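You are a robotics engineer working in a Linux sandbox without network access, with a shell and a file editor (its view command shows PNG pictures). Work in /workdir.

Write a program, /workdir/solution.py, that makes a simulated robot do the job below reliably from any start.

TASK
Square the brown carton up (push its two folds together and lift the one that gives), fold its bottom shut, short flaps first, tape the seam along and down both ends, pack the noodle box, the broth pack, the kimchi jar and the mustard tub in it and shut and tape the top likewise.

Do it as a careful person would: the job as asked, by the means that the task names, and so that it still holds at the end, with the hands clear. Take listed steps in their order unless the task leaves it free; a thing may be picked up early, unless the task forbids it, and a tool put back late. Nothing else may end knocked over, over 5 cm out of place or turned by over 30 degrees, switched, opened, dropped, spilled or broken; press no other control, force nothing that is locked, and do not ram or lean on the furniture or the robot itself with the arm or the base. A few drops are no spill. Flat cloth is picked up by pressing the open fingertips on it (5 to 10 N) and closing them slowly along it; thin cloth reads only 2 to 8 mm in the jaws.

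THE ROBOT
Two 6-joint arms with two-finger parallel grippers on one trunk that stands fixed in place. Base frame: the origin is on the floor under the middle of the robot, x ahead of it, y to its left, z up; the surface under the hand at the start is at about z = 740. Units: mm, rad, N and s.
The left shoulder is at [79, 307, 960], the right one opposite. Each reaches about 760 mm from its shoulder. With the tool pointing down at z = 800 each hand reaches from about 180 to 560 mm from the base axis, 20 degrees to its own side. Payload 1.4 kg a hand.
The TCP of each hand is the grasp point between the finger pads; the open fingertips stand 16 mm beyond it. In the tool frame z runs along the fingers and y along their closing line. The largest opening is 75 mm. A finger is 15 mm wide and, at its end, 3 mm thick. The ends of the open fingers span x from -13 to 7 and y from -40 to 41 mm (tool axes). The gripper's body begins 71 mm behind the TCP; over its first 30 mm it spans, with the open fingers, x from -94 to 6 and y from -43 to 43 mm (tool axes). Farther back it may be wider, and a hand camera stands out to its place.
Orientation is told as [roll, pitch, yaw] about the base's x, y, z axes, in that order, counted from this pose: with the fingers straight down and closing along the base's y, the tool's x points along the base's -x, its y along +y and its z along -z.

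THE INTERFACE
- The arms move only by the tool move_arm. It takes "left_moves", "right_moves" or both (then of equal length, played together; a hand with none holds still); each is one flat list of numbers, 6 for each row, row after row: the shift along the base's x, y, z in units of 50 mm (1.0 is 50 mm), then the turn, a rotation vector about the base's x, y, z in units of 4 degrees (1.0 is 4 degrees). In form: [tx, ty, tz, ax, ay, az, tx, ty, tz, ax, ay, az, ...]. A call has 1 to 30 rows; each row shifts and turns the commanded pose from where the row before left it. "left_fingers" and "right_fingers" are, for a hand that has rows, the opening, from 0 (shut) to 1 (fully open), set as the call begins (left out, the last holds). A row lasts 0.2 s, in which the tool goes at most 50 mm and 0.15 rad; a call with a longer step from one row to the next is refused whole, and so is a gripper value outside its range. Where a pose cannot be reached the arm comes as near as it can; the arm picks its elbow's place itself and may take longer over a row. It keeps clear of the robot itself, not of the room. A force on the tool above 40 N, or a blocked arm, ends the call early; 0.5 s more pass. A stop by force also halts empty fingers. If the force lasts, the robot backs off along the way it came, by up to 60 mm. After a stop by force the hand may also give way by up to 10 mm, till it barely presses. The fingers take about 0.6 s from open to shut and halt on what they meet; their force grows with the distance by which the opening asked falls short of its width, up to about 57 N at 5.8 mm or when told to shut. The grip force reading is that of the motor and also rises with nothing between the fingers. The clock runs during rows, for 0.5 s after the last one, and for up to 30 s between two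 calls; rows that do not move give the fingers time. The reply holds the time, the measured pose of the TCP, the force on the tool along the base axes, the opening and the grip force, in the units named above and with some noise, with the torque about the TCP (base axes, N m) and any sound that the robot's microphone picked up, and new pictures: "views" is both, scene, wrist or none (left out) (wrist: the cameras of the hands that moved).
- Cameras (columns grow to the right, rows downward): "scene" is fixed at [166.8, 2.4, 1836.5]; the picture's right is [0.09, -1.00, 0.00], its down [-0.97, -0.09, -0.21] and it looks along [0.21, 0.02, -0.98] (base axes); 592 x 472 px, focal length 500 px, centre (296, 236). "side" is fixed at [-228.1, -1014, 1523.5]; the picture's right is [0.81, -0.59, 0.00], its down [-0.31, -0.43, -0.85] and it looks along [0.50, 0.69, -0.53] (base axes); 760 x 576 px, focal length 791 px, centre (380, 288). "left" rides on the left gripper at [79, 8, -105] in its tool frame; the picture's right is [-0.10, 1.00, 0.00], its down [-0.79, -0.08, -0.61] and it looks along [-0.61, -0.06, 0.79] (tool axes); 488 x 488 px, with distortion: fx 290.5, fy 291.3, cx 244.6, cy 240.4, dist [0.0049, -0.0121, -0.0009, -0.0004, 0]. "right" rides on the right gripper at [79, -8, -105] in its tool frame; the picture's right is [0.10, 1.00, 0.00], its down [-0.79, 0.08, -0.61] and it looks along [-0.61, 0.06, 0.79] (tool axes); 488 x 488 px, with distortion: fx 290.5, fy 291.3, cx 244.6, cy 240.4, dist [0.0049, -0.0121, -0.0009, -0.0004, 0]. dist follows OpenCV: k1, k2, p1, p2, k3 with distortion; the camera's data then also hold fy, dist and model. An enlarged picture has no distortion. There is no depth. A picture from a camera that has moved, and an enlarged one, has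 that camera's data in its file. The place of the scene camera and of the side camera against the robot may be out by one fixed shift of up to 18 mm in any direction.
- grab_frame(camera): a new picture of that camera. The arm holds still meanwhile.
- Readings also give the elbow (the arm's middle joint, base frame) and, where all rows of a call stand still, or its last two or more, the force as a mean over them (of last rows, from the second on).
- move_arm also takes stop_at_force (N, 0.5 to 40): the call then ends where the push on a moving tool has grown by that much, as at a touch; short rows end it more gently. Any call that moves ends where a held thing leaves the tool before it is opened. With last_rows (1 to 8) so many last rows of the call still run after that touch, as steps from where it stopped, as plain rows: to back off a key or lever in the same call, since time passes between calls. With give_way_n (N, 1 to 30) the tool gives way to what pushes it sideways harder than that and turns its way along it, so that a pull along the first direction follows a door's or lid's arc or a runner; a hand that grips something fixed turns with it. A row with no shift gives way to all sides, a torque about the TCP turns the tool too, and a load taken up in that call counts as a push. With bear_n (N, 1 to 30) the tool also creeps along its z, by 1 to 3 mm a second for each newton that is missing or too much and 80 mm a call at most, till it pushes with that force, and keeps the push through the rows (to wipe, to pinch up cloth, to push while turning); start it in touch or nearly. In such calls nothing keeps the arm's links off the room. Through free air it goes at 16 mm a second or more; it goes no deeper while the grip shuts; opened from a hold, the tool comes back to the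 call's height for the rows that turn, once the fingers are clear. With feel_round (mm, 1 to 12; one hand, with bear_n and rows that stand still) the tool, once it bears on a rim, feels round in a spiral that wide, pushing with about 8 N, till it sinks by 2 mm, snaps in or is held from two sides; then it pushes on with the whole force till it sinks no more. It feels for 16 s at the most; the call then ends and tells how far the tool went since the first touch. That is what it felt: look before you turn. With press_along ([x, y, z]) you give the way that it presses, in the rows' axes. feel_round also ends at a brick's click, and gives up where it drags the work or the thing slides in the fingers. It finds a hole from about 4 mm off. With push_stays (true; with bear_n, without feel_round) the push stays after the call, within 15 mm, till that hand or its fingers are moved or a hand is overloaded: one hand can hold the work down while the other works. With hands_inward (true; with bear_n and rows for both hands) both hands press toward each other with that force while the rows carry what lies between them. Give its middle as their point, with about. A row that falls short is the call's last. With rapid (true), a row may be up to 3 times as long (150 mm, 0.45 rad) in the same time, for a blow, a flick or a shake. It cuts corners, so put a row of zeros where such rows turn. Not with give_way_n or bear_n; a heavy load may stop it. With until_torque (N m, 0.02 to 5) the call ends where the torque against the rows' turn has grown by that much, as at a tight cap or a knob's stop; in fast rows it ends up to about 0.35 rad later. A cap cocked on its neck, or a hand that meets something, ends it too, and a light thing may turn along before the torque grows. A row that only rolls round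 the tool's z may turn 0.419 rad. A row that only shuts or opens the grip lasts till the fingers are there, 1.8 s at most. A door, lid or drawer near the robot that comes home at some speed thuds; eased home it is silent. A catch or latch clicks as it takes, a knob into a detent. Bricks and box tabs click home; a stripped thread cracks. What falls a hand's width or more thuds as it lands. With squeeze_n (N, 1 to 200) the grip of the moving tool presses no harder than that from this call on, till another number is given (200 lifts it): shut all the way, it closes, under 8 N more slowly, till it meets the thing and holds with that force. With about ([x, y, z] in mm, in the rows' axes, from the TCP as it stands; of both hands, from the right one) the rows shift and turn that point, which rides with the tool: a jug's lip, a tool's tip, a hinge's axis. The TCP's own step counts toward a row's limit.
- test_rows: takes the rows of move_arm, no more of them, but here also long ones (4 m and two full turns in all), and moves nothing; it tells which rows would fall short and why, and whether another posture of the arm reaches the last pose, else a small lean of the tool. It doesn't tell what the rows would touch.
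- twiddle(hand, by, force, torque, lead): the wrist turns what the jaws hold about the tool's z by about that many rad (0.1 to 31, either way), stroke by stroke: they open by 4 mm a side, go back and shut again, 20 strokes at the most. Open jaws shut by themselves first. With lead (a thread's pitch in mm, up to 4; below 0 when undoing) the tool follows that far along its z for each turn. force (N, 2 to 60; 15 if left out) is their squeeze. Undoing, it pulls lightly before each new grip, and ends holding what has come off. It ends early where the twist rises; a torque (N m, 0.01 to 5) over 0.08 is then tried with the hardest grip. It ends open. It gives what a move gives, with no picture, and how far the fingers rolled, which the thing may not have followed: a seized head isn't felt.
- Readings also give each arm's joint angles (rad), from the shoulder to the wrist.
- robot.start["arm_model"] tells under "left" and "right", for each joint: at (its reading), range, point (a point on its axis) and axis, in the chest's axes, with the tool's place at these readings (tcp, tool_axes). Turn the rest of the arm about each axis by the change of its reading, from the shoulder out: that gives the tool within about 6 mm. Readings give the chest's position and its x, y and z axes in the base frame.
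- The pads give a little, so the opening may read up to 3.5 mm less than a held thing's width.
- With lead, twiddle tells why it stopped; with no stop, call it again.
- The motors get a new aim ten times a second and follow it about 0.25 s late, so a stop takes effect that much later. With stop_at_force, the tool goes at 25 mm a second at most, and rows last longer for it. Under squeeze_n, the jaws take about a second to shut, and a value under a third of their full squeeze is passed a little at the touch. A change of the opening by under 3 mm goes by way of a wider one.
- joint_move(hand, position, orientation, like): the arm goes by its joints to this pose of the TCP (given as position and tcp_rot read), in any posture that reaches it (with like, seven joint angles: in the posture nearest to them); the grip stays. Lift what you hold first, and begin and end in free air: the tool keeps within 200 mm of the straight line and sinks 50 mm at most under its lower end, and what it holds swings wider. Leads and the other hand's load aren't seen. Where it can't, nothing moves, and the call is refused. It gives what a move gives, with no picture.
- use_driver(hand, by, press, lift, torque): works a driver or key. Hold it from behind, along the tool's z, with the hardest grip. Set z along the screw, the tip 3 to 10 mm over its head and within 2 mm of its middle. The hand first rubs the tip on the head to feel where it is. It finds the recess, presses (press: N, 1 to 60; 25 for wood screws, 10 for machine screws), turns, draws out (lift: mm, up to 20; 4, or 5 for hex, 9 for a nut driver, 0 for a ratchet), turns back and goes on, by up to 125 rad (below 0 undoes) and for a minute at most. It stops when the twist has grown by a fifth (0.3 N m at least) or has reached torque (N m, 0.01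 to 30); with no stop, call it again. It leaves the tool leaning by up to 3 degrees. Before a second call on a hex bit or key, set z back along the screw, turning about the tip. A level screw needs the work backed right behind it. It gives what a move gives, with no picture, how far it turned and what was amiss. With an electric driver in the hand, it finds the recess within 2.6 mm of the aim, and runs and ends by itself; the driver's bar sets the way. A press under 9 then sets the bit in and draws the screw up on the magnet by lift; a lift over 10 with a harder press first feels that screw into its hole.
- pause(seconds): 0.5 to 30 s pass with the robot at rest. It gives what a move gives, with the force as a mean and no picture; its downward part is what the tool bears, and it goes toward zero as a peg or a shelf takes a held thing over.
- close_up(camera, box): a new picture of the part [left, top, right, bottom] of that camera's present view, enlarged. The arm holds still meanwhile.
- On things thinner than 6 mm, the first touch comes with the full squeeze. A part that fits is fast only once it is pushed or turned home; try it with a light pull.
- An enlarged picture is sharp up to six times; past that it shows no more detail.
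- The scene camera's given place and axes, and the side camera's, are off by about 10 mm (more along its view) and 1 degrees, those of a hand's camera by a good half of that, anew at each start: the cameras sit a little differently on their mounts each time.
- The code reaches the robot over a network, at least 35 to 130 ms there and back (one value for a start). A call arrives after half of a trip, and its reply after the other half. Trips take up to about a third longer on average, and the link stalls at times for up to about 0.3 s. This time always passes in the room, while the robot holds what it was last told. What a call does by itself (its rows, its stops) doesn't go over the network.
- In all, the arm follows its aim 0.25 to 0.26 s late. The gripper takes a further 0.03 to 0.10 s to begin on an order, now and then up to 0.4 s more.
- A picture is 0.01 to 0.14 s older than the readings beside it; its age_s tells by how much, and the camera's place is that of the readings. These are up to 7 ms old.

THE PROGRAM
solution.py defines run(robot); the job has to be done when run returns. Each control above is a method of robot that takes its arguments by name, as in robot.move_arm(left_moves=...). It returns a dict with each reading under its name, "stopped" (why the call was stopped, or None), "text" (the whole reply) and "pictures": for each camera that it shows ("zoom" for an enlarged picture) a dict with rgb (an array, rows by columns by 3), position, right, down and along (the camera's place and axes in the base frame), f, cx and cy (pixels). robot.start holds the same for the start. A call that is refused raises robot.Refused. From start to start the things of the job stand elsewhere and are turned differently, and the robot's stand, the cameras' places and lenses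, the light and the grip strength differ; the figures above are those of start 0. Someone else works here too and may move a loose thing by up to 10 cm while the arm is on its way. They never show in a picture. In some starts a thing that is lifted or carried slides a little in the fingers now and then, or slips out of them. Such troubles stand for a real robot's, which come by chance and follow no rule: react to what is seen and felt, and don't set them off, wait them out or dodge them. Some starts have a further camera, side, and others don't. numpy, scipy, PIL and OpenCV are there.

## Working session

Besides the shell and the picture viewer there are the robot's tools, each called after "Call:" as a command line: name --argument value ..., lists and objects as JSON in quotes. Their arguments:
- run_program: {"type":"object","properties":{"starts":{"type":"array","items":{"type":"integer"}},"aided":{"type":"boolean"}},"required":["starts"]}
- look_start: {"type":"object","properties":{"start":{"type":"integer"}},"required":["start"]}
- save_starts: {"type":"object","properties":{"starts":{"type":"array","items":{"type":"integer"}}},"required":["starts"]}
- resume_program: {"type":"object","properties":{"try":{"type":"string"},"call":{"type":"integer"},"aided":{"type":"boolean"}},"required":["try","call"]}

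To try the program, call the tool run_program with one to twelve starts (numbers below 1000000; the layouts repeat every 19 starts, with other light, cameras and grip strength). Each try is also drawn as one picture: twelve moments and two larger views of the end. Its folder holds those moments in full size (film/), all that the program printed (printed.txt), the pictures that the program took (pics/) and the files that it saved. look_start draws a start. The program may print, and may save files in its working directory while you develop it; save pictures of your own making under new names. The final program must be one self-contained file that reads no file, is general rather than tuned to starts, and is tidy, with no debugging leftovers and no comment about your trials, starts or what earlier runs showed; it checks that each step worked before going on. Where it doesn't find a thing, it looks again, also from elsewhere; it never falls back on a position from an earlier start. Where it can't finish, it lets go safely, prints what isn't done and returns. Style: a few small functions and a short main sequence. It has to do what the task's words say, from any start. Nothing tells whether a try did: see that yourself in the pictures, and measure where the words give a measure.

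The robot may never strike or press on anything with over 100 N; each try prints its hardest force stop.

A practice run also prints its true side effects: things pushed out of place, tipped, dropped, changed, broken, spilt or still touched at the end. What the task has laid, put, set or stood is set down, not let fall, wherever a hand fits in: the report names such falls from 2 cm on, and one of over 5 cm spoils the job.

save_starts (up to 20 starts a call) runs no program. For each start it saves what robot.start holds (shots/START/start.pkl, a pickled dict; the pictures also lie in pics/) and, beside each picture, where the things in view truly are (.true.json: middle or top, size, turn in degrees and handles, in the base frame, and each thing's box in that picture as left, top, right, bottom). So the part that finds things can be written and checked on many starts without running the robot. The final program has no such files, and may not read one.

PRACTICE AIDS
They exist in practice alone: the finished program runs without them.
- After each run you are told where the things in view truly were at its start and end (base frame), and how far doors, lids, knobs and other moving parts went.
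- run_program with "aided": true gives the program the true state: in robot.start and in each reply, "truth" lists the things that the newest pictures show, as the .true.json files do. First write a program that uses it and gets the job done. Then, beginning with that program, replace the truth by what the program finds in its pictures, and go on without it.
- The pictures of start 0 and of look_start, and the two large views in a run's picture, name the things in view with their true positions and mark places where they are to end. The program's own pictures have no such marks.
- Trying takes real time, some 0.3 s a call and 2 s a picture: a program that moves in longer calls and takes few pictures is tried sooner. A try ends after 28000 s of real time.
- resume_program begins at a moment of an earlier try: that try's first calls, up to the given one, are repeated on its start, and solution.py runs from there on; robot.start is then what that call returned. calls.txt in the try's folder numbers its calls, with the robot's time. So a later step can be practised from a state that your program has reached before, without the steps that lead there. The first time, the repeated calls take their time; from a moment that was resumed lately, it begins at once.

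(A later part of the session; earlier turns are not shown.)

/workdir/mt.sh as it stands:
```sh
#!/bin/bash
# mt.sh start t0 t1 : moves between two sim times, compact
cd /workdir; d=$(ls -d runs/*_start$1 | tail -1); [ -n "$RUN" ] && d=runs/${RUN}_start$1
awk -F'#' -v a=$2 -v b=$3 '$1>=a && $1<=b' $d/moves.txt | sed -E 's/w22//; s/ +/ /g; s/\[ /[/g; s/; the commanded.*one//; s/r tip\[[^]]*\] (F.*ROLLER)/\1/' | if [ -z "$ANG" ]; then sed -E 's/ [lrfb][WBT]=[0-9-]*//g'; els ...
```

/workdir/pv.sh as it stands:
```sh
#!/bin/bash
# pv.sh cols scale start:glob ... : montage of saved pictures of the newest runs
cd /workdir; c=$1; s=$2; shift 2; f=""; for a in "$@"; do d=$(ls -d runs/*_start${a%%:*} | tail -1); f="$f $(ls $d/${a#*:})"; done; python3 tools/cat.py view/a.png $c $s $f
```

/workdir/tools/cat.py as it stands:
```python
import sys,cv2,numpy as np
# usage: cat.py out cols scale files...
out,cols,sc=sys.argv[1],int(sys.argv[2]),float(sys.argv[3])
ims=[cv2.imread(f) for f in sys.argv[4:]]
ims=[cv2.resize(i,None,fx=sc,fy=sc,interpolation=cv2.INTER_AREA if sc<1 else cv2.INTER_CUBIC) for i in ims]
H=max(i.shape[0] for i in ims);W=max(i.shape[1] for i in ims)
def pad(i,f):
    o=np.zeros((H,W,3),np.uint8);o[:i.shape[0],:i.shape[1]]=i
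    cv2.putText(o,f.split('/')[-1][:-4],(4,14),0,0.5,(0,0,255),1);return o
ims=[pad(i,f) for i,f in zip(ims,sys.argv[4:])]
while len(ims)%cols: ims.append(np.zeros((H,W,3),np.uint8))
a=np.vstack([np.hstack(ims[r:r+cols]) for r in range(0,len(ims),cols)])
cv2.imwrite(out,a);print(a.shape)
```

```bash
cd /workdir; ./mt.sh 21 432 460; grep -E "wrist red|seize|take|find_carton" runs/070_start21/log.txt | tail -32 | cut -c1-130; echo; ./mt.sh 32 398 412; grep -E "wrist red|seize|take|find_carton|shows" runs/070_start32/log.txt | sed -n '17,$p' | cut -c1-130;  ./mt.sh 38 808 820
```

```text
433#205 tape l tip[427 -175 1000] F[-0 1 -1] w41 
439#206 tape l tip[183 534 1008] F[0 1 1] w41 BOX[358 -243 871 149]
441#207 tape F[-0 1 -4] ROLLER[-59 190 99] BOX[400 -178 871 149]
450#209 _traced_play F[-2 3 -0] w0 ROLLER[-273 140 70] stopped in row 7 (right hand): the held thing left the tool heard: thud BOX
450#209 put_down F[-2 3 -0] w0 ROLLER[-273 140 70] stopped in row 7 (right hand): the held thing left the tool heard: thud 
453#211 grip r tip[442 -567 960] F[-1 1 -1] w30 
454#212 shift r tip[424 -577 998] F[-1 3 -0] w30 SLACK-0.01 BOX[358 -243 871 149]
455#213 back_off r tip[424 -578 1036] F[0 -2 0] w30 
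458#214 back_off r tip[180 -536 1007] F[1 -1 1] w30 BOX[358 -243 871 149]
235#100 find_carton (,,,) (,,,) -> F(398,-156,740|94) h262 misfit 2.5 14.8 rW=87
265#107 find_carton (,,) -> F(404,-151,740|97) h262 misfit 2.2 rW=89 rB=94
288#115 find_carton (,,) -> F(394,-146,740|101) h236 misfit 2.5 rW=88 rB=94 fB=45
312#124 find_carton  -> F(405,-161,740|146) h236 misfit 2.6 lB=93 rB=94 fB=45
316#126   wrist red tape F(373,-589,746|-1) true ([375.0, -593.0, 769.0], 0.0, 0)
317#128   wrist red tape F(372,-590,746|-1) true ([375.0, -593.0, 769.0], 0.0, 0)
319#130   wrist red tape F(374,-590,744|-1) true ([375.0, -593.0, 769.0], 0.0, 0)
323#132 seize ([25  0 27],R) -> None F(374,-590,744|-1) w21.7
336#139   wrist red tape F(388,-636,747|37) true ([391.0, -637.0, 769.0], 39.0, 0)
338#141   wrist red tape F(388,-636,746|37) true ([391.0, -637.0, 769.0], 39.0, 0)
340#143   wrist red tape F(390,-637,747|37) true ([391.0, -637.0, 769.0], 39.0, 0)
343#145 seize ([50  0 27],R) -> None F(390,-637,747|37) w22.0
345#146 take  -> None F(390,-637,747|37) w21.7
458#215 find_carton  -> F(399,-167,740|147) h190 misfit 4.0 lB=93 rB=95 fB=90
480#223 find_carton  -> F(397,-167,740|141) h190 misfit 3.8 lB=92 rB=94 fB=90
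485#225   wrist red tape None true ([587.0, -669.0, 769.0], 97.0, 0)
490#227   wrist red tape F(581,-670,735|94) true ([587.0, -669.0, 769.0], 97.0, 0)
494#229   wrist red tape None true ([587.0, -669.0, 769.0], 97.0, 0)
499#231   wrist red tape F(583,-665,731|96) true ([587.0, -669.0, 769.0], 97.0, 0)
503#233   wrist red tape F(587,-670,742|96) true ([587.0, -669.0, 769.0], 97.0, 0)
507#235 seize ([50  0 27],R) FAILED Failed the fingers missed the tape gun
507#235 take  FAILED Failed the fingers missed the tape gun
515#241 find_carton  -> F(398,-168,740|141) h190 misfit 4.3 lB=92 rB=94 fB=90
523#243   wrist red tape F(594,-664,740|103) true ([594.0, -667.0, 769.0], 105.0, 0)
524#245   wrist red tape F(594,-664,740|103) true ([594.0, -667.0, 769.0], 105.0, 0)
526#247   wrist red tape F(595,-665,739|103) true ([594.0, -667.0, 769.0], 105.0, 0)
530#249 seize ([25  0 27],R) -> None F(595,-665,739|103) w25.8
543#256   wrist red tape F(406,-638,745|40) true ([409.0, -638.0, 769.0], 42.0, 0)
545#258   wrist red tape F(407,-635,746|40) true ([409.0, -638.0, 769.0], 42.0, 0)
547#260   wrist red tape F(408,-636,746|40) true ([409.0, -638.0, 769.0], 42.0, 0)
550#262 seize ([50  0 27],R) -> None F(408,-636,746|40) w21.7
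552#263 take  -> None F(408,-636,746|40) w21.7

406#193 _traced_play F[-1 1 -4] ROLLER[-285 90 1] BOX[351 -228 871 146]
406#193 put_down F[-1 1 -4] ROLLER[-285 90 1] 
407#194 release F[-2 -1 9] w0 ROLLER[-291 82 -103] BOX[351 -228 871 146]
408#195 release F[-2 1 1] w0 ROLLER[-292 80 -97] stopped in row 3 (right hand): the held thing left the tool 
411#197 grip r tip[463 -502 790] F[-0 -1 1] w30 
412#198 shift r tip[449 -516 828] F[-0 -1 -1] w30 
300#129 seize ([50  0 27],R) -> None F(414,-549,748|48) w21.8
302#130 take  -> None F(414,-549,748|48) w21.8
418#201 find_carton  -> F(401,-159,740|147) h190 misfit 7.2 lB=95 rB=94 fB=90
440#209 find_carton  -> F(398,-167,740|140) h190 misfit 7.3 rW=88 lB=95 rB=93 fB=90
445#211   wrist red tape F(447,-547,743|56) true ([446.0, -550.0, 769.0], 56.0, 0)
446#213   wrist red tape F(446,-548,745|56) true ([446.0, -550.0, 769.0], 56.0, 0)
448#215   wrist red tape F(445,-551,751|56) true ([446.0, -550.0, 769.0], 56.0, 0)
452#217 seize ([50  0 27],R) -> None F(445,-551,748|56) w22.0
454#218 take  -> None F(445,-551,748|56) w21.8
564#287 find_carton (,,,) -> F(405,-178,740|142) h190 misfit 8.2 rW=88 lB=95 rB=94 fB=90
564#287 shows_tape  -> False 
566#289 find_carton  -> F(405,-178,740|142) h190 misfit 8.2 rW=88 lB=95 rB=94 fB=90
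570#291   wrist red tape F(454,-538,745|56) true ([454.0, -539.0, 769.0], 55.0, 0)
572#293   wrist red tape F(455,-538,746|56) true ([454.0, -539.0, 769.0], 55.0, 0)
573#295   wrist red tape F(454,-539,751|56) true ([454.0, -539.0, 769.0], 55.0, 0)
577#297 seize ([50  0 27],R) -> None F(454,-539,748|56) w21.8
579#298 take  -> None F(454,-539,748|56) w21.8
691#370 find_carton (,,,) FAILED Failed the carton is not in any shape that it should have
694#373 find_carton  FAILED Failed the carton is not in any shape that it should have
    scene.find_carton()
  File "solution.py", line 670, in find_carton
808#421 go F[0 1 -3] ROLLER[-60 119 -20] 
810#422 go F[-1 -0 -6] ROLLER[-65 41 39] BOX[402 -171 871 141]
811#423 bear F[0 -1 5] ROLLER[-60 42 24] 
812#424 gauge F[0 -1 0] ROLLER[-59 38 26] 
814#425 go F[1 -1 1] w0 ROLLER[-172 -12 -39] heard: thud BOX[402 -171 871 141]
815#426 bear F[-1 -0 -1] w0 ROLLER[-158 -13 -40] stopped in row 3 (right hand): the held thing left the tool BOX[402 -174 871 141]
816#427 go F[-2 1 -2] w0 ROLLER[-178 -14 -40] 
818#428 go F[-2 1 -1] w0 ROLLER[-179 -12 70] 
820#429 tape l tip[391 -203 1047] F[1 -1 -0] w41 
```

```bash
cd /workdir; for s in 21 32 38 26 34; do echo "$s: $(grep -E ' gauge|wrist red|seize' runs/070_start$s/log.txt | sed -E 's/.*gauge.*roller(\[[^]]*\]).*/\1/; s/.*wrist red.*true \(\[([0-9]*)\.0, ([0-9-]*)\.0.*\], ([0-9-]*)\.0.*/G\1,\2,\3/; s/.*seize.*F\((.*)\).*/S(\1)/' | uniq | tr -s ' ' | tr '\n' ' ')"; done; ./pv.sh 3 0.8 '32:s1[2-9]_box.jpg' '28:s1[0-9]_box.jpg' 2>/dev/null; ls runs/070_start32/*box* runs/070_start28/*box* | tr '\n' ' '
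```

```text
21: G375,-593,0 S(374,-590,744|-1) G391,-637,39 S(390,-637,747|37) [-3 -1 -1] [ -1 -11 -0] G587,-669,97 507#235 seize ([50 0 27],R) FAILED Failed the fingers missed the tape gun G594,-667,105 S(595,-665,739|103) G409,-638,42 S(408,-636,746|40) 
32: G347,-489,-4 S(345,-489,746|-3) G414,-550,48 S(414,-549,748|48) [-1 -0 -0] [ 0 -7 0] [ 3 -4 1] G446,-550,56 S(445,-551,748|56) [-1 -0 -0] [-1 -2 -0] [ 1 -0 0] G454,-539,55 S(454,-539,748|56) [-1 -0 -0] [-4 -3 -1] 
38: G403,-596,1 S(408,-604,742|6) G391,-631,31 S(384,-637,745|36) [9 3 4] [ 6 22 2] [ 4 21 2] G388,-634,31 S(382,-639,746|36) [8 3 3] [ 5 25 2] [ 2 22 1] G383,-638,32 S(376,-643,746|37) [10 3 4] [ 6 25 2] [ 2 22 1] G376,-642,31 S(369,-647,746|36) [11 4 4] 
26: G367,-570,6 S(366,-576,747|7) G407,-613,39 S(401,-621,747|40) [9 3 3] G406,-616,40 S(401,-622,745|41) [6 2 3] [6 5 2] [4 3 2] G407,-619,41 S(408,-623,748|42) G375,-581,7 
34: G267,-470,6 S(276,-476,738|9) G315,-534,42 S(309,-541,747|45) [11 4 4] [ 8 17 3] [ 6 14 2] G311,-538,41 S(303,-546,747|44) [11 4 4] [ 8 21 3] [ 4 17 2] G307,-544,42 S(300,-552,745|45) [11 4 4] [ 7 20 3] [ 5 18 2] 
(1698, 2130, 3)
runs/070_start28/s05_box.jpg runs/070_start28/s08_box.jpg runs/070_start28/s09_box.jpg runs/070_start28/s10_box.jpg runs/070_start28/s11_box.jpg runs/070_start28/s12_box.jpg runs/070_start28/s13_box.jpg runs/070_start28/s14_box.jpg runs/070_start28/s21_box.jpg runs/070_start28/s22_box.jpg runs/070_start32/s05_box.jpg runs/070_start32/s06_box.jpg runs/070_start32/s09_box.jpg runs/070_start32/s10_box.jpg runs/070_start32/s11_box.jpg runs/070_start32/s12_box.jpg runs/070_start32/s13_box.jpg runs/070_start32/s14_box.jpg runs/070_start32/s21_box.jpg runs/070_start32/s22_box.jpg runs/070_start32/s26_box.jpg runs/070_start32/s27_box.jpg 
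```

```bash
cd /workdir; ./pv.sh 3 0.72 '32:s2[167]_box.jpg' '28:s2[12]_box.jpg' '38:s*_box.jpg' >/dev/null; python3 tools/cat.py view/a.png 3 0.72 runs/070_start32/s2[16]_box.jpg runs/070_start28/s2[12]_box.jpg $(ls runs/070_start38/s*_box.jpg | tail -4 | head -2); grep -E "find_limits|place_camera" runs/070_start{32,28,38,21}/log.txt | cut -c1-130; grep -E "find_carton|shows" runs/070_start28/log.txt | tail -5 | cut -c1-130;  grep -E "find_carton|shows" runs/070_start38/log.txt | tail -9 | cut -c1-130
```

```text
(1020, 1917, 3)
runs/070_start32/log.txt: 12#6 place_camera  -> None [22  9 -6]
runs/070_start32/log.txt: 19#8 find_limits  -> None F(645,-197,740|0)F(250,-197,740|0)
runs/070_start28/log.txt: 12#6 place_camera  -> None [-22   8  20]
runs/070_start28/log.txt: 18#8 find_limits  -> None F(642,-272,740|-2)F(247,-259,740|-2)
runs/070_start38/log.txt: 12#6 place_camera  -> None [ 4 -6  6]
runs/070_start38/log.txt: 18#8 find_limits  -> None F(638,-285,740|-2)F(242,-272,740|-2)
runs/070_start21/log.txt: 13#7 place_camera  -> None [ -2  34 -13]
runs/070_start21/log.txt: 21#10 find_limits  -> None F(575,-330,740|-4)F(183,-304,740|-4)
426#206 find_carton  -> F(397,-159,740|147) h190 misfit 8.5 8.5 fB=90
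448#215 find_carton  FAILED Failed the carton is not in any shape that it should have
450#218 find_carton  FAILED Failed the carton is not in any shape that it should have
    scene.find_carton()
  File "solution.py", line 670, in find_carton
490#228 find_carton (,,,) -> F(391,-157,740|146) h190 misfit 0.9 rW=88 lB=95 rB=97 fB=90
490#228 shows_tape  -> False 
492#230 find_carton  -> F(391,-157,740|146) h190 misfit 0.9 rW=88 lB=95 rB=97 fB=90
614#308 find_carton (,,,) -> F(392,-160,740|148) h190 misfit 0.9 rW=88 lB=95 rB=98 fB=90
614#308 shows_tape  -> False 
616#310 find_carton  -> F(392,-160,740|148) h190 misfit 0.9 rW=88 lB=95 rB=98 fB=90
638#318 find_carton  -> F(393,-165,740|140) h190 misfit 0.9 rW=88 lB=95 rB=97 fB=90
766#399 find_carton  -> F(394,-166,740|141) h190 misfit 0.9 rW=88 lB=95 rB=98 fB=90
836#437 find_carton  -> F(399,-166,740|141) h190 misfit 0.9 rW=88 lB=95 rB=98 fB=90
```

View /workdir/view/a.png

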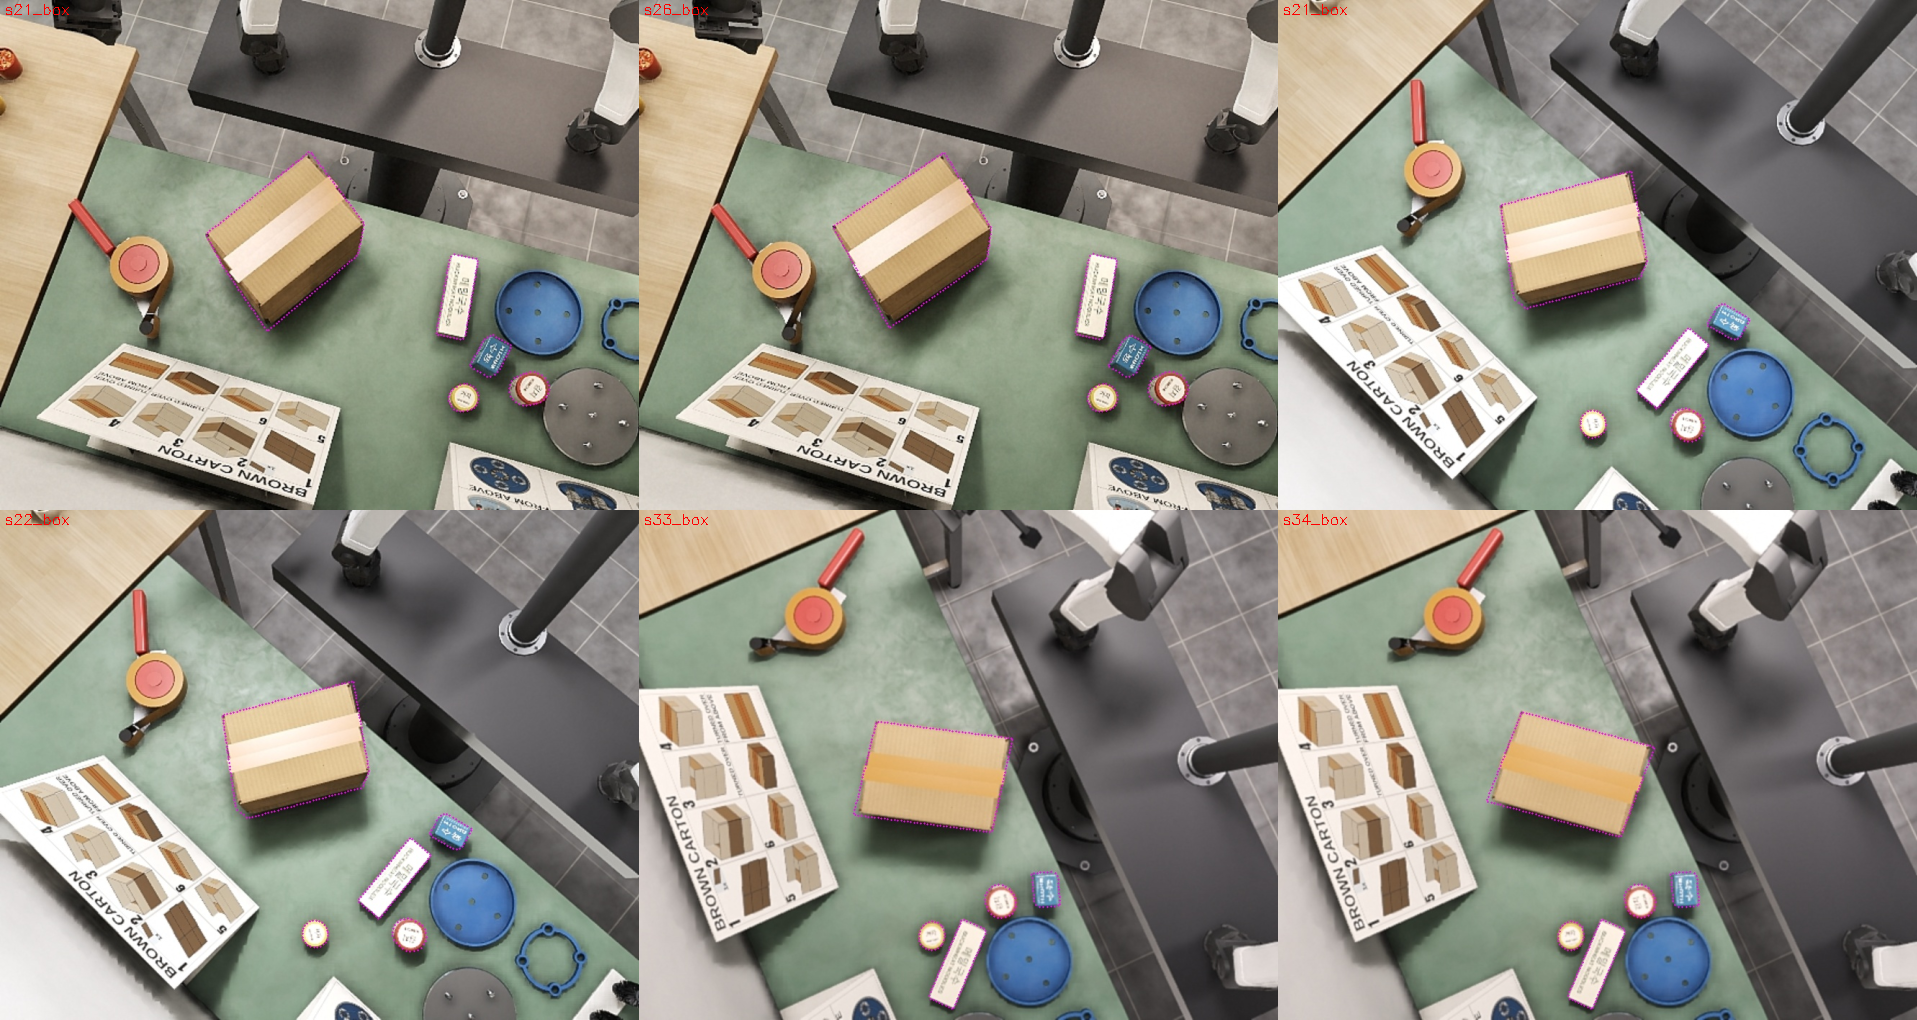

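```bash
cd /workdir; W=230 ./mt.sh 21 572 600 | head -12; echo; W=230 ./mt.sh 39 700 784 | grep -v "^7[01]" | cut -c1-200 | head -40
```

```text
572#268 hold_both_flaps l tip[368 -143 917] F[-2 4 24] w41 BOX[400 -181 871 142]
574#269 go F[-5 -3 5] ROLLER[40 126 -8] BOX[406 -174 871 142]
575#270 bear F[-3 -3 2] ROLLER[41 107 -5] 
576#271 bear F[-5 -3 1] ROLLER[42 96 -4] BOX[406 -174 871 142]
577#272 bear F[-4 -4 0] ROLLER[41 83 -3] 
578#273 bear F[-3 -4 1] ROLLER[41 69 -2] 
579#274 bear F[-3 -3 1] ROLLER[41 64 -3] right hand out of reach, approached as far as the arm can: row 2 (row 2: the arm would meet the other arm; short by 8.0 mm and 0.0 rad) 
580#275 go F[-8 -4 -8] ROLLER[57 86 2] BOX[405 -176 871 142]
581#276 go F[-3 -2 -12] ROLLER[64 105 39] BOX[404 -178 871 142]

721#361 lay_strip l tip[419 -176 928] F[4 2 26] w40 BOX[402 -178 871 143]
722#362 roll F[1 0 4] ROLLER[58 7 -1] 
723#363 roll F[-0 -1 3] ROLLER[81 -2 -1] BOX[402 -179 871 143]
724#364 roll F[-1 -0 3] ROLLER[99 -2 -2] 
725#365 gauge F[0 -1 -3] ROLLER[99 -6 -0] 
728#366 go F[-0 1 -4] ROLLER[146 -0 -17] heard: snap BOX[402 -179 871 143]
729#367 bear F[-4 2 -3] ROLLER[132 -4 -19] 
730#368 roll F[-2 2 -3] ROLLER[132 2 -13] 
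730#369 roll F[-5 4 -4] ROLLER[130 2 -13] BOX[402 -179 871 143]
731#370 roll F[-6 4 -3] ROLLER[130 -3 -20] 
732#371 roll F[-5 5 -3] ROLLER[131 -2 -30] 
733#372 roll F[-5 6 -4] ROLLER[131 -0 -39] 
734#373 roll F[-5 4 -2] ROLLER[131 -0 -49] 
736#374 go F[1 -0 -4] ROLLER[141 5 -45] right hand out of reach, approached as far as the arm can: row 4 (row 4: the arm would meet the robot's body; short by 12.0 mm and 0.052 rad) 
739#376 grip l tip[420 -176 927] F[2 1 24] w52 BOX[398 -179 871 143]
740#377 shift l tip[422 -136 937] F[5 -5 10] w52 BOX[398 -143 871 148]
741#378 back_off l tip[392 -96 962] F[-1 2 -2] w52 BOX[406 -138 871 163]
784#428 _traced_play F[-21 13 4] ROLLER[122 -5 -143] right hand out of reach, approached as far as the arm can: row 1 (row 1: the arm would meet the other arm; short by 20.0 mm and 0.105 rad) BOX[508 
784#428 _traced_play F[-21 13 4] ROLLER[122 -5 -143] right hand out of reach, approached as far as the arm can: row 1 (row 1: the arm would meet the other arm; short by 20.0 mm and 0.105 rad) 
784#428 _traced_play F[-21 13 4] ROLLER[122 -5 -143] right hand out of reach, approached as far as the arm can: row 1 (row 1: the arm would meet the other arm; short by 20.0 mm and 0.105 rad) 
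784#428 _traced_play F[-21 13 4] ROLLER[122 -5 -143] right hand out of reach, approached as far as the arm can: row 1 (row 1: the arm would meet the other arm; short by 20.0 mm and 0.105 rad) 
784#428 _traced_play F[-21 13 4] ROLLER[122 -5 -143] right hand out of reach, approached as far as the arm can: row 1 (row 1: the arm would meet the other arm; short by 20.0 mm and 0.105 rad) 
784#428 _traced_play F[-21 13 4] ROLLER[122 -5 -143] right hand out of reach, approached as far as the arm can: row 1 (row 1: the arm would meet the other arm; short by 20.0 mm and 0.105 rad) 
784#428 _traced_play F[-21 13 4] ROLLER[122 -5 -143] right hand out of reach, approached as far as the arm can: row 1 (row 1: the arm would meet the other arm; short by 20.0 mm and 0.105 rad) 
784#428 _traced_play F[-21 13 4] ROLLER[122 -5 -143] right hand out of reach, approached as far as the arm can: row 1 (row 1: the arm would meet the other arm; short by 20.0 mm and 0.105 rad) 
784#428 _traced_play F[-21 13 4] ROLLER[122 -5 -143] right hand out of reach, approached as far as the arm can: row 1 (row 1: the arm would meet the other arm; short by 20.0 mm and 0.105 rad) 
784#428 _traced_play F[-21 13 4] ROLLER[122 -5 -143] right hand out of reach, approached as far as the arm can: row 1 (row 1: the arm would meet the other arm; short by 20.0 mm and 0.105 rad) 
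784#428 _traced_play F[-21 13 4] ROLLER[122 -5 -143] right hand out of reach, approached as far as the arm can: row 1 (row 1: the arm would meet the other arm; short by 20.0 mm and 0.105 rad) 
784#428 _traced_play F[-21 13 4] ROLLER[122 -5 -143] right hand out of reach, approached as far as the arm can: row 1 (row 1: the arm would meet the other arm; short by 20.0 mm and 0.105 rad) 
784#428 _traced_play F[-21 13 4] ROLLER[122 -5 -143] right hand out of reach, approached as far as the arm can: row 1 (row 1: the arm would meet the other arm; short by 20.0 mm and 0.105 rad) 
784#428 _traced_play F[-21 13 4] ROLLER[122 -5 -143] right hand out of reach, approached as far as the arm can: row 1 (row 1: the arm would meet the other arm; short by 20.0 mm and 0.105 rad) 
784#428 _traced_play F[-21 13 4] ROLLER[122 -5 -143] right hand out of reach, approached as far as the arm can: row 1 (row 1: the arm would meet the other arm; short by 20.0 mm and 0.105 rad) 
784#428 _traced_play F[-21 13 4] ROLLER[122 -5 -143] right hand out of reach, approached as far as the arm can: row 1 (row 1: the arm would meet the other arm; short by 20.0 mm and 0.105 rad) 
784#428 _traced_play F[-21 13 4] ROLLER[122 -5 -143] right hand out of reach, approached as far as the arm can: row 1 (row 1: the arm would meet the other arm; short by 20.0 mm and 0.105 rad) 
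784#428 _traced_play F[-21 13 4] ROLLER[122 -5 -143] right hand out of reach, approached as far as the arm can: row 1 (row 1: the arm would meet the other arm; short by 20.0 mm and 0.105 rad) 
784#428 _traced_play F[-21 13 4] ROLLER[122 -5 -143] right hand out of reach, approached as far as the arm can: row 1 (row 1: the arm would meet the other arm; short by 20.0 mm and 0.105 rad) 
784#428 _traced_play F[-21 13 4] ROLLER[122 -5 -143] right hand out of reach, approached as far as the arm can: row 1 (row 1: the arm would meet the other arm; short by 20.0 mm and 0.105 rad) 
784#428 _traced_play F[-21 13 4] ROLLER[122 -5 -143] right hand out of reach, approached as far as the arm can: row 1 (row 1: the arm would meet the other arm; short by 20.0 mm and 0.105 rad) 
784#428 _traced_play F[-21 13 4] ROLLER[122 -5 -143] right hand out of reach, approached as far as the arm can: row 1 (row 1: the arm would meet the other arm; short by 20.0 mm and 0.105 rad) 
784#428 _traced_play F[-21 13 4] ROLLER[122 -5 -143] right hand out of reach, approached as far as the arm can: row 1 (row 1: the arm would meet the other arm; short by 20.0 mm and 0.105 rad) 
```

```bash
cd /workdir && wc -l src/*.py && ls
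```

```text
  259 src/carton.py
  197 src/dev.py
  239 src/goods.py
  189 src/kin.py
   92 src/main.py
  204 src/motion.py
  191 src/scene.py
  249 src/tape.py
  157 src/vision.py
 1777 total
build.sh
ed.py
exp
last.sh
lg.sh
mt.sh
mv.sh
old
pics
pv.sh
runs
shots
solution.py
src
start0
states
sum.sh
tools
view
```

```bash
cd /workdir && cat src/motion.py
```

```text
class Hand:
    """One arm. Its joints are springs, so it is aimed past where it is to be by what its loads bend it.

    An aim is a pair of the TCP's position and axes; p and R are the last one given.
    """

    def __init__(self, rig, side):
        self.rig, self.side, self.sign = rig, side, 1 if side == 'left' else -1
        self.weight, self.centre, self.mount = 0.0, TCP, ZERO
        self.holds = self.source = None
        self.rest = chain(side, vec(self.sign * 1.1, -0.25, 1.65, 1.35, 0, 0))[1]
        self.sync()

    def read(self, name):
        return np.array(self.rig.last[self.side + '_' + name], float)

    @property
    def axes(self):
        return Rotation.from_euler('xyz', self.read('tcp_rot')).as_matrix() @ DOWN

    @property
    def width(self):
        return float(self.read('grip_width'))

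    @property
    def parked(self):
        return norm(self.p - self.rest[0]) < 5

    def where(self, point=TIP):
        return self.read('position') + self.axes @ point

    def outward(self, P):
        return unit((P - SHOULDER[self.side]) * (1, 1, 0))

    def reaches(self, P, R, point=TIP):
        return slack(self.side, P - R @ point, R) > 0.06

    def leaned(self, P, R, point=TIP):
        """Axes R, leaned outward as far as it takes to reach P with them."""
        choices = (turn(np.cross(self.outward(P), Z), lean) @ R for lean in range(0, 60, 3))
        return next((Q for Q in choices if self.reaches(P, Q, point)), R)

    def pose(self, P, R, push=ZERO, point=TIP):
        """The aim that brings a point of the tool to P, with axes R, while it pushes there with this force."""
        bend = np.zeros(6)
        for _ in range(2):
            q = posture(self.side, P, R, point, bend)
            hinges, (p, Q) = chain(self.side, q)
            forces = [(P, push), (p + Q @ self.centre, self.weight * Z)]
            bend = vec(*[sum(axis @ np.cross(at - place, f) for at, f in forces) for axis, place in hinges]) / STIFFNESS
        return chain(self.side, q + bend)[1]

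    def line(self, A, B, R, point=TIP):
        """The aims on the straight way from A to B."""
        return [self.pose(P, self.leaned(P, R, point), point=point) for P in np.linspace(A, B, 2 + int(norm(B - A) / 40))]

    def swing(self, goal, start=None):
        """The aims on the way to a goal when each joint turns evenly."""
        a, b = joints(self.side, *(start or (self.p, self.R))), joints(self.side, *goal)
        steps = 1 + int(abs(b - a).max() / 0.25)
        return [chain(self.side, a + (b - a) * k / steps)[1] for k in range(1, steps)] + [goal]

    def rise(self, height, point=TIP):
        """The aims straight up to a height."""
        here = self.where(point)
        return self.line(here, vec(*here[:2], height), self.axes, point)[1:] if here[2] < height - 5 else [(self.p, self.R)]

    def route(self, P, R, height, point=TIP):
        """The aims up to a height, across and down to P."""
        up, down = self.rise(height, point), self.line(vec(*P[:2], max(height, P[2])), P, R, point)
        return up + self.swing(down[0], up[-1]) + down[1:]

    def sync(self):
        """Work the aim out from the readings; right only where the tool touches nothing."""
        self.p, self.R = self.pose(self.where(TCP), self.axes, point=TCP)

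    def go(self, *aims, jaws=None, **options):
        return self.rig.play({self: list(aims)}, {self: jaws}, **options)

    def shift(self, d, **options):
        return self.go((self.p + d, self.R), **options)

    def leave(self, d, **options):
        """Go by d into free air."""
        self.shift(d, **options)
        self.sync()

    def settle(self, P, R, point=TIP):
        """Bring a point of the free tool closely to P."""
        self.go(self.pose(P, R, point=point), speed=80)
        self.sync()
        self.go(self.pose(P, R, point=point), speed=60)

    def touch(self, d, force):
        """Feel along d; True where the tool seemed to meet something."""
        return not self.shift(d, speed=15, stop_at_force=force)

    def lower(self, drop, force, **options):
        """Creep down till the tool presses with a force, which it must within a drop; gives where its tip then is."""
        heights = [self.where()[2]]
        while len(heights) < 2 or heights[-2] - heights[-1] > force:
            check(heights[0] - heights[-1] < drop, 'the %s hand met nothing under it' % self.side)
            self.grip(None, 9, bear_n=force, press_along=DOWNWARD, **options)
            heights.append(self.where()[2])
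        self.sync()
        return self.where()

    def bear(self, P, R, push, point=TIP, tries=6):
        """From P on, go the way of a push until something takes it; gives where the point then is."""
        way = unit(push)
        for _ in range(tries):
            p, Q = self.pose(P, R, push, point)
            self.go((p, Q), speed=50)
            free, F = self.pose(P, R, point=point)
            gone, give = (self.where(point) - P) @ way, (p + Q @ point - free - F @ point) @ way
            if gone < 0.35 * give:
                return self.where(point)
            P = P + gone * way
        raise Failed('the %s hand did not meet the carton' % self.side)

    def grip(self, jaws, rows=4, **options):
        self.go(*[(self.p, self.R)] * rows, jaws=jaws, **options)


class Rig:
    """Both arms, and what the robot has heard."""

    def __init__(self, robot):
        self.robot, self.last, self.heard = robot, robot.start, []
        self.hands = self.left, self.right = Hand(self, 'left'), Hand(self, 'right')

    def play(self, paths, jaws=None, speed=220.0, spin=38.0, **options):
        """Take the hands through their aims together (mm/s, degrees/s). False where a touch ended it."""
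        tracks, call = self.tracks(paths, speed, spin), dict(options)
        for hand, track in tracks.items():
            call[hand.side + '_moves'] = [float(v) for (p0, R0), (p1, R1) in zip(track, track[1:31])
                                          for v in np.r_[(p1 - p0) / 50, rotvec(R1 @ R0.T) / (4 * RAD)]]
            if jaws and jaws.get(hand) is not None:
                call[hand.side + '_fingers'] = min(jaws[hand] / OPENING, 1.0)
        self.last = self.robot.move_arm(**call)
        self.heard += ' '.join(line for line in self.last['text'].split('\n') if 'heard' in line).replace(',', ' ').split()
        if self.last['stopped']:
            for hand in tracks:
                hand.sync()
            check('stop_at_force' in options, self.last['stopped'])
            return False
        short = {m[1]: (int(m[2]), float(m[3])) for m in re.finditer(r'(\w+) hand out of reach.*?row (\d+).*?short by ([\d.]+) mm', self.last['text'])}
        row = min([30, len(track) - 1] + [row for row, _ in short.values()])
        for hand, track in tracks.items():
            (p0, R0), (p1, R1) = track[row - 1:row + 1]
            back = min(short.get(hand.side, (0, 0))[1] / max(norm(p1 - p0), 1), 1)
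            hand.p, hand.R = p1 + back * (p0 - p1), cv2.Rodrigues(back * rotvec(R0 @ R1.T))[0] @ R1
        ended = row == len(track) - 1
        check(all(miss < (6 if ended else 60) for _, miss in short.values()), 'a pose was out of reach')
        return ended or self.play({hand: track[row + 1:] for hand, track in tracks.items()}, jaws, speed * 1.01, spin * 1.01, **options)

    @staticmethod
    def tracks(paths, speed, spin):
        """The aims of each hand, row by row."""
        tracks = {hand: [(hand.p, hand.R)] for hand in paths}
        for k in range(max(map(len, paths.values()))):
            legs = {hand: (tracks[hand][-1], nearest(hand.side, *path[min(k, len(path) - 1)])) for hand, path in paths.items()}
            seconds = max(max(norm(p1 - p0) / speed, norm(rotvec(R1 @ R0.T)) / (spin * RAD)) for (p0, R0), (p1, R1) in legs.values())
            shares = np.linspace(0, 1, 1 + max(1, int(np.ceil(seconds / 0.2))))[1:]
            for hand, ((p0, R0), (p1, R1)) in legs.items():
                w = rotvec(R1 @ R0.T)
                tracks[hand] += [nearest(hand.side, p0 + (p1 - p0) * t, cv2.Rodrigues(w * t)[0] @ R0) for t in shares]
        return tracks

    def both(self, aim_of, *steps, **options):
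        """Take both hands through the aims that a function gives for each hand and step."""
        self.play({hand: [aim_of(hand, *step) for step in steps] for hand in self.hands}, **options)

    def gather(self, aim_of, step, left, right):
        """Swing both hands to such an aim, with their jaws open this wide."""
        self.play({hand: hand.swing(aim_of(hand, *step)) for hand in self.hands}, {self.left: left, self.right: right})

    def squeeze(self, aim_of, first, steps, force, speed):
        """Press the fingertips toward each other at a first step, and keep up that force through the others."""
        self.both(aim_of, (*first, 24, 0))
        self.both(aim_of, (*first, 0, 0), (*first, 0, force), speed=40)
        self.both(aim_of, *[(*step, 0, force) for step in [first] * 8 + steps], speed=speed, bear_n=force, hands_inward=True)
        self.both(aim_of, (*steps[-1], 0, 0), (*steps[-1], 30, 0), speed=50)
        for hand in self.hands:
            hand.sync()

    def park(self, *hands):
        """Swing hands, or else both, to their sides, out of the scene camera's view of the table."""
        away = {hand: hand.swing(hand.rest) for hand in hands or self.hands if not hand.parked}
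        if away:
            self.play(away)

    def pause(self, seconds):
        self.last = self.robot.pause(seconds=seconds)

    def listen(self, sound):
        """How often a sound was heard since the last listening."""
        count, self.heard = self.heard.count(sound), []
        return count

    def picture(self, camera):
        return self.robot.grab_frame(camera=camera)['pictures'][camera]
```

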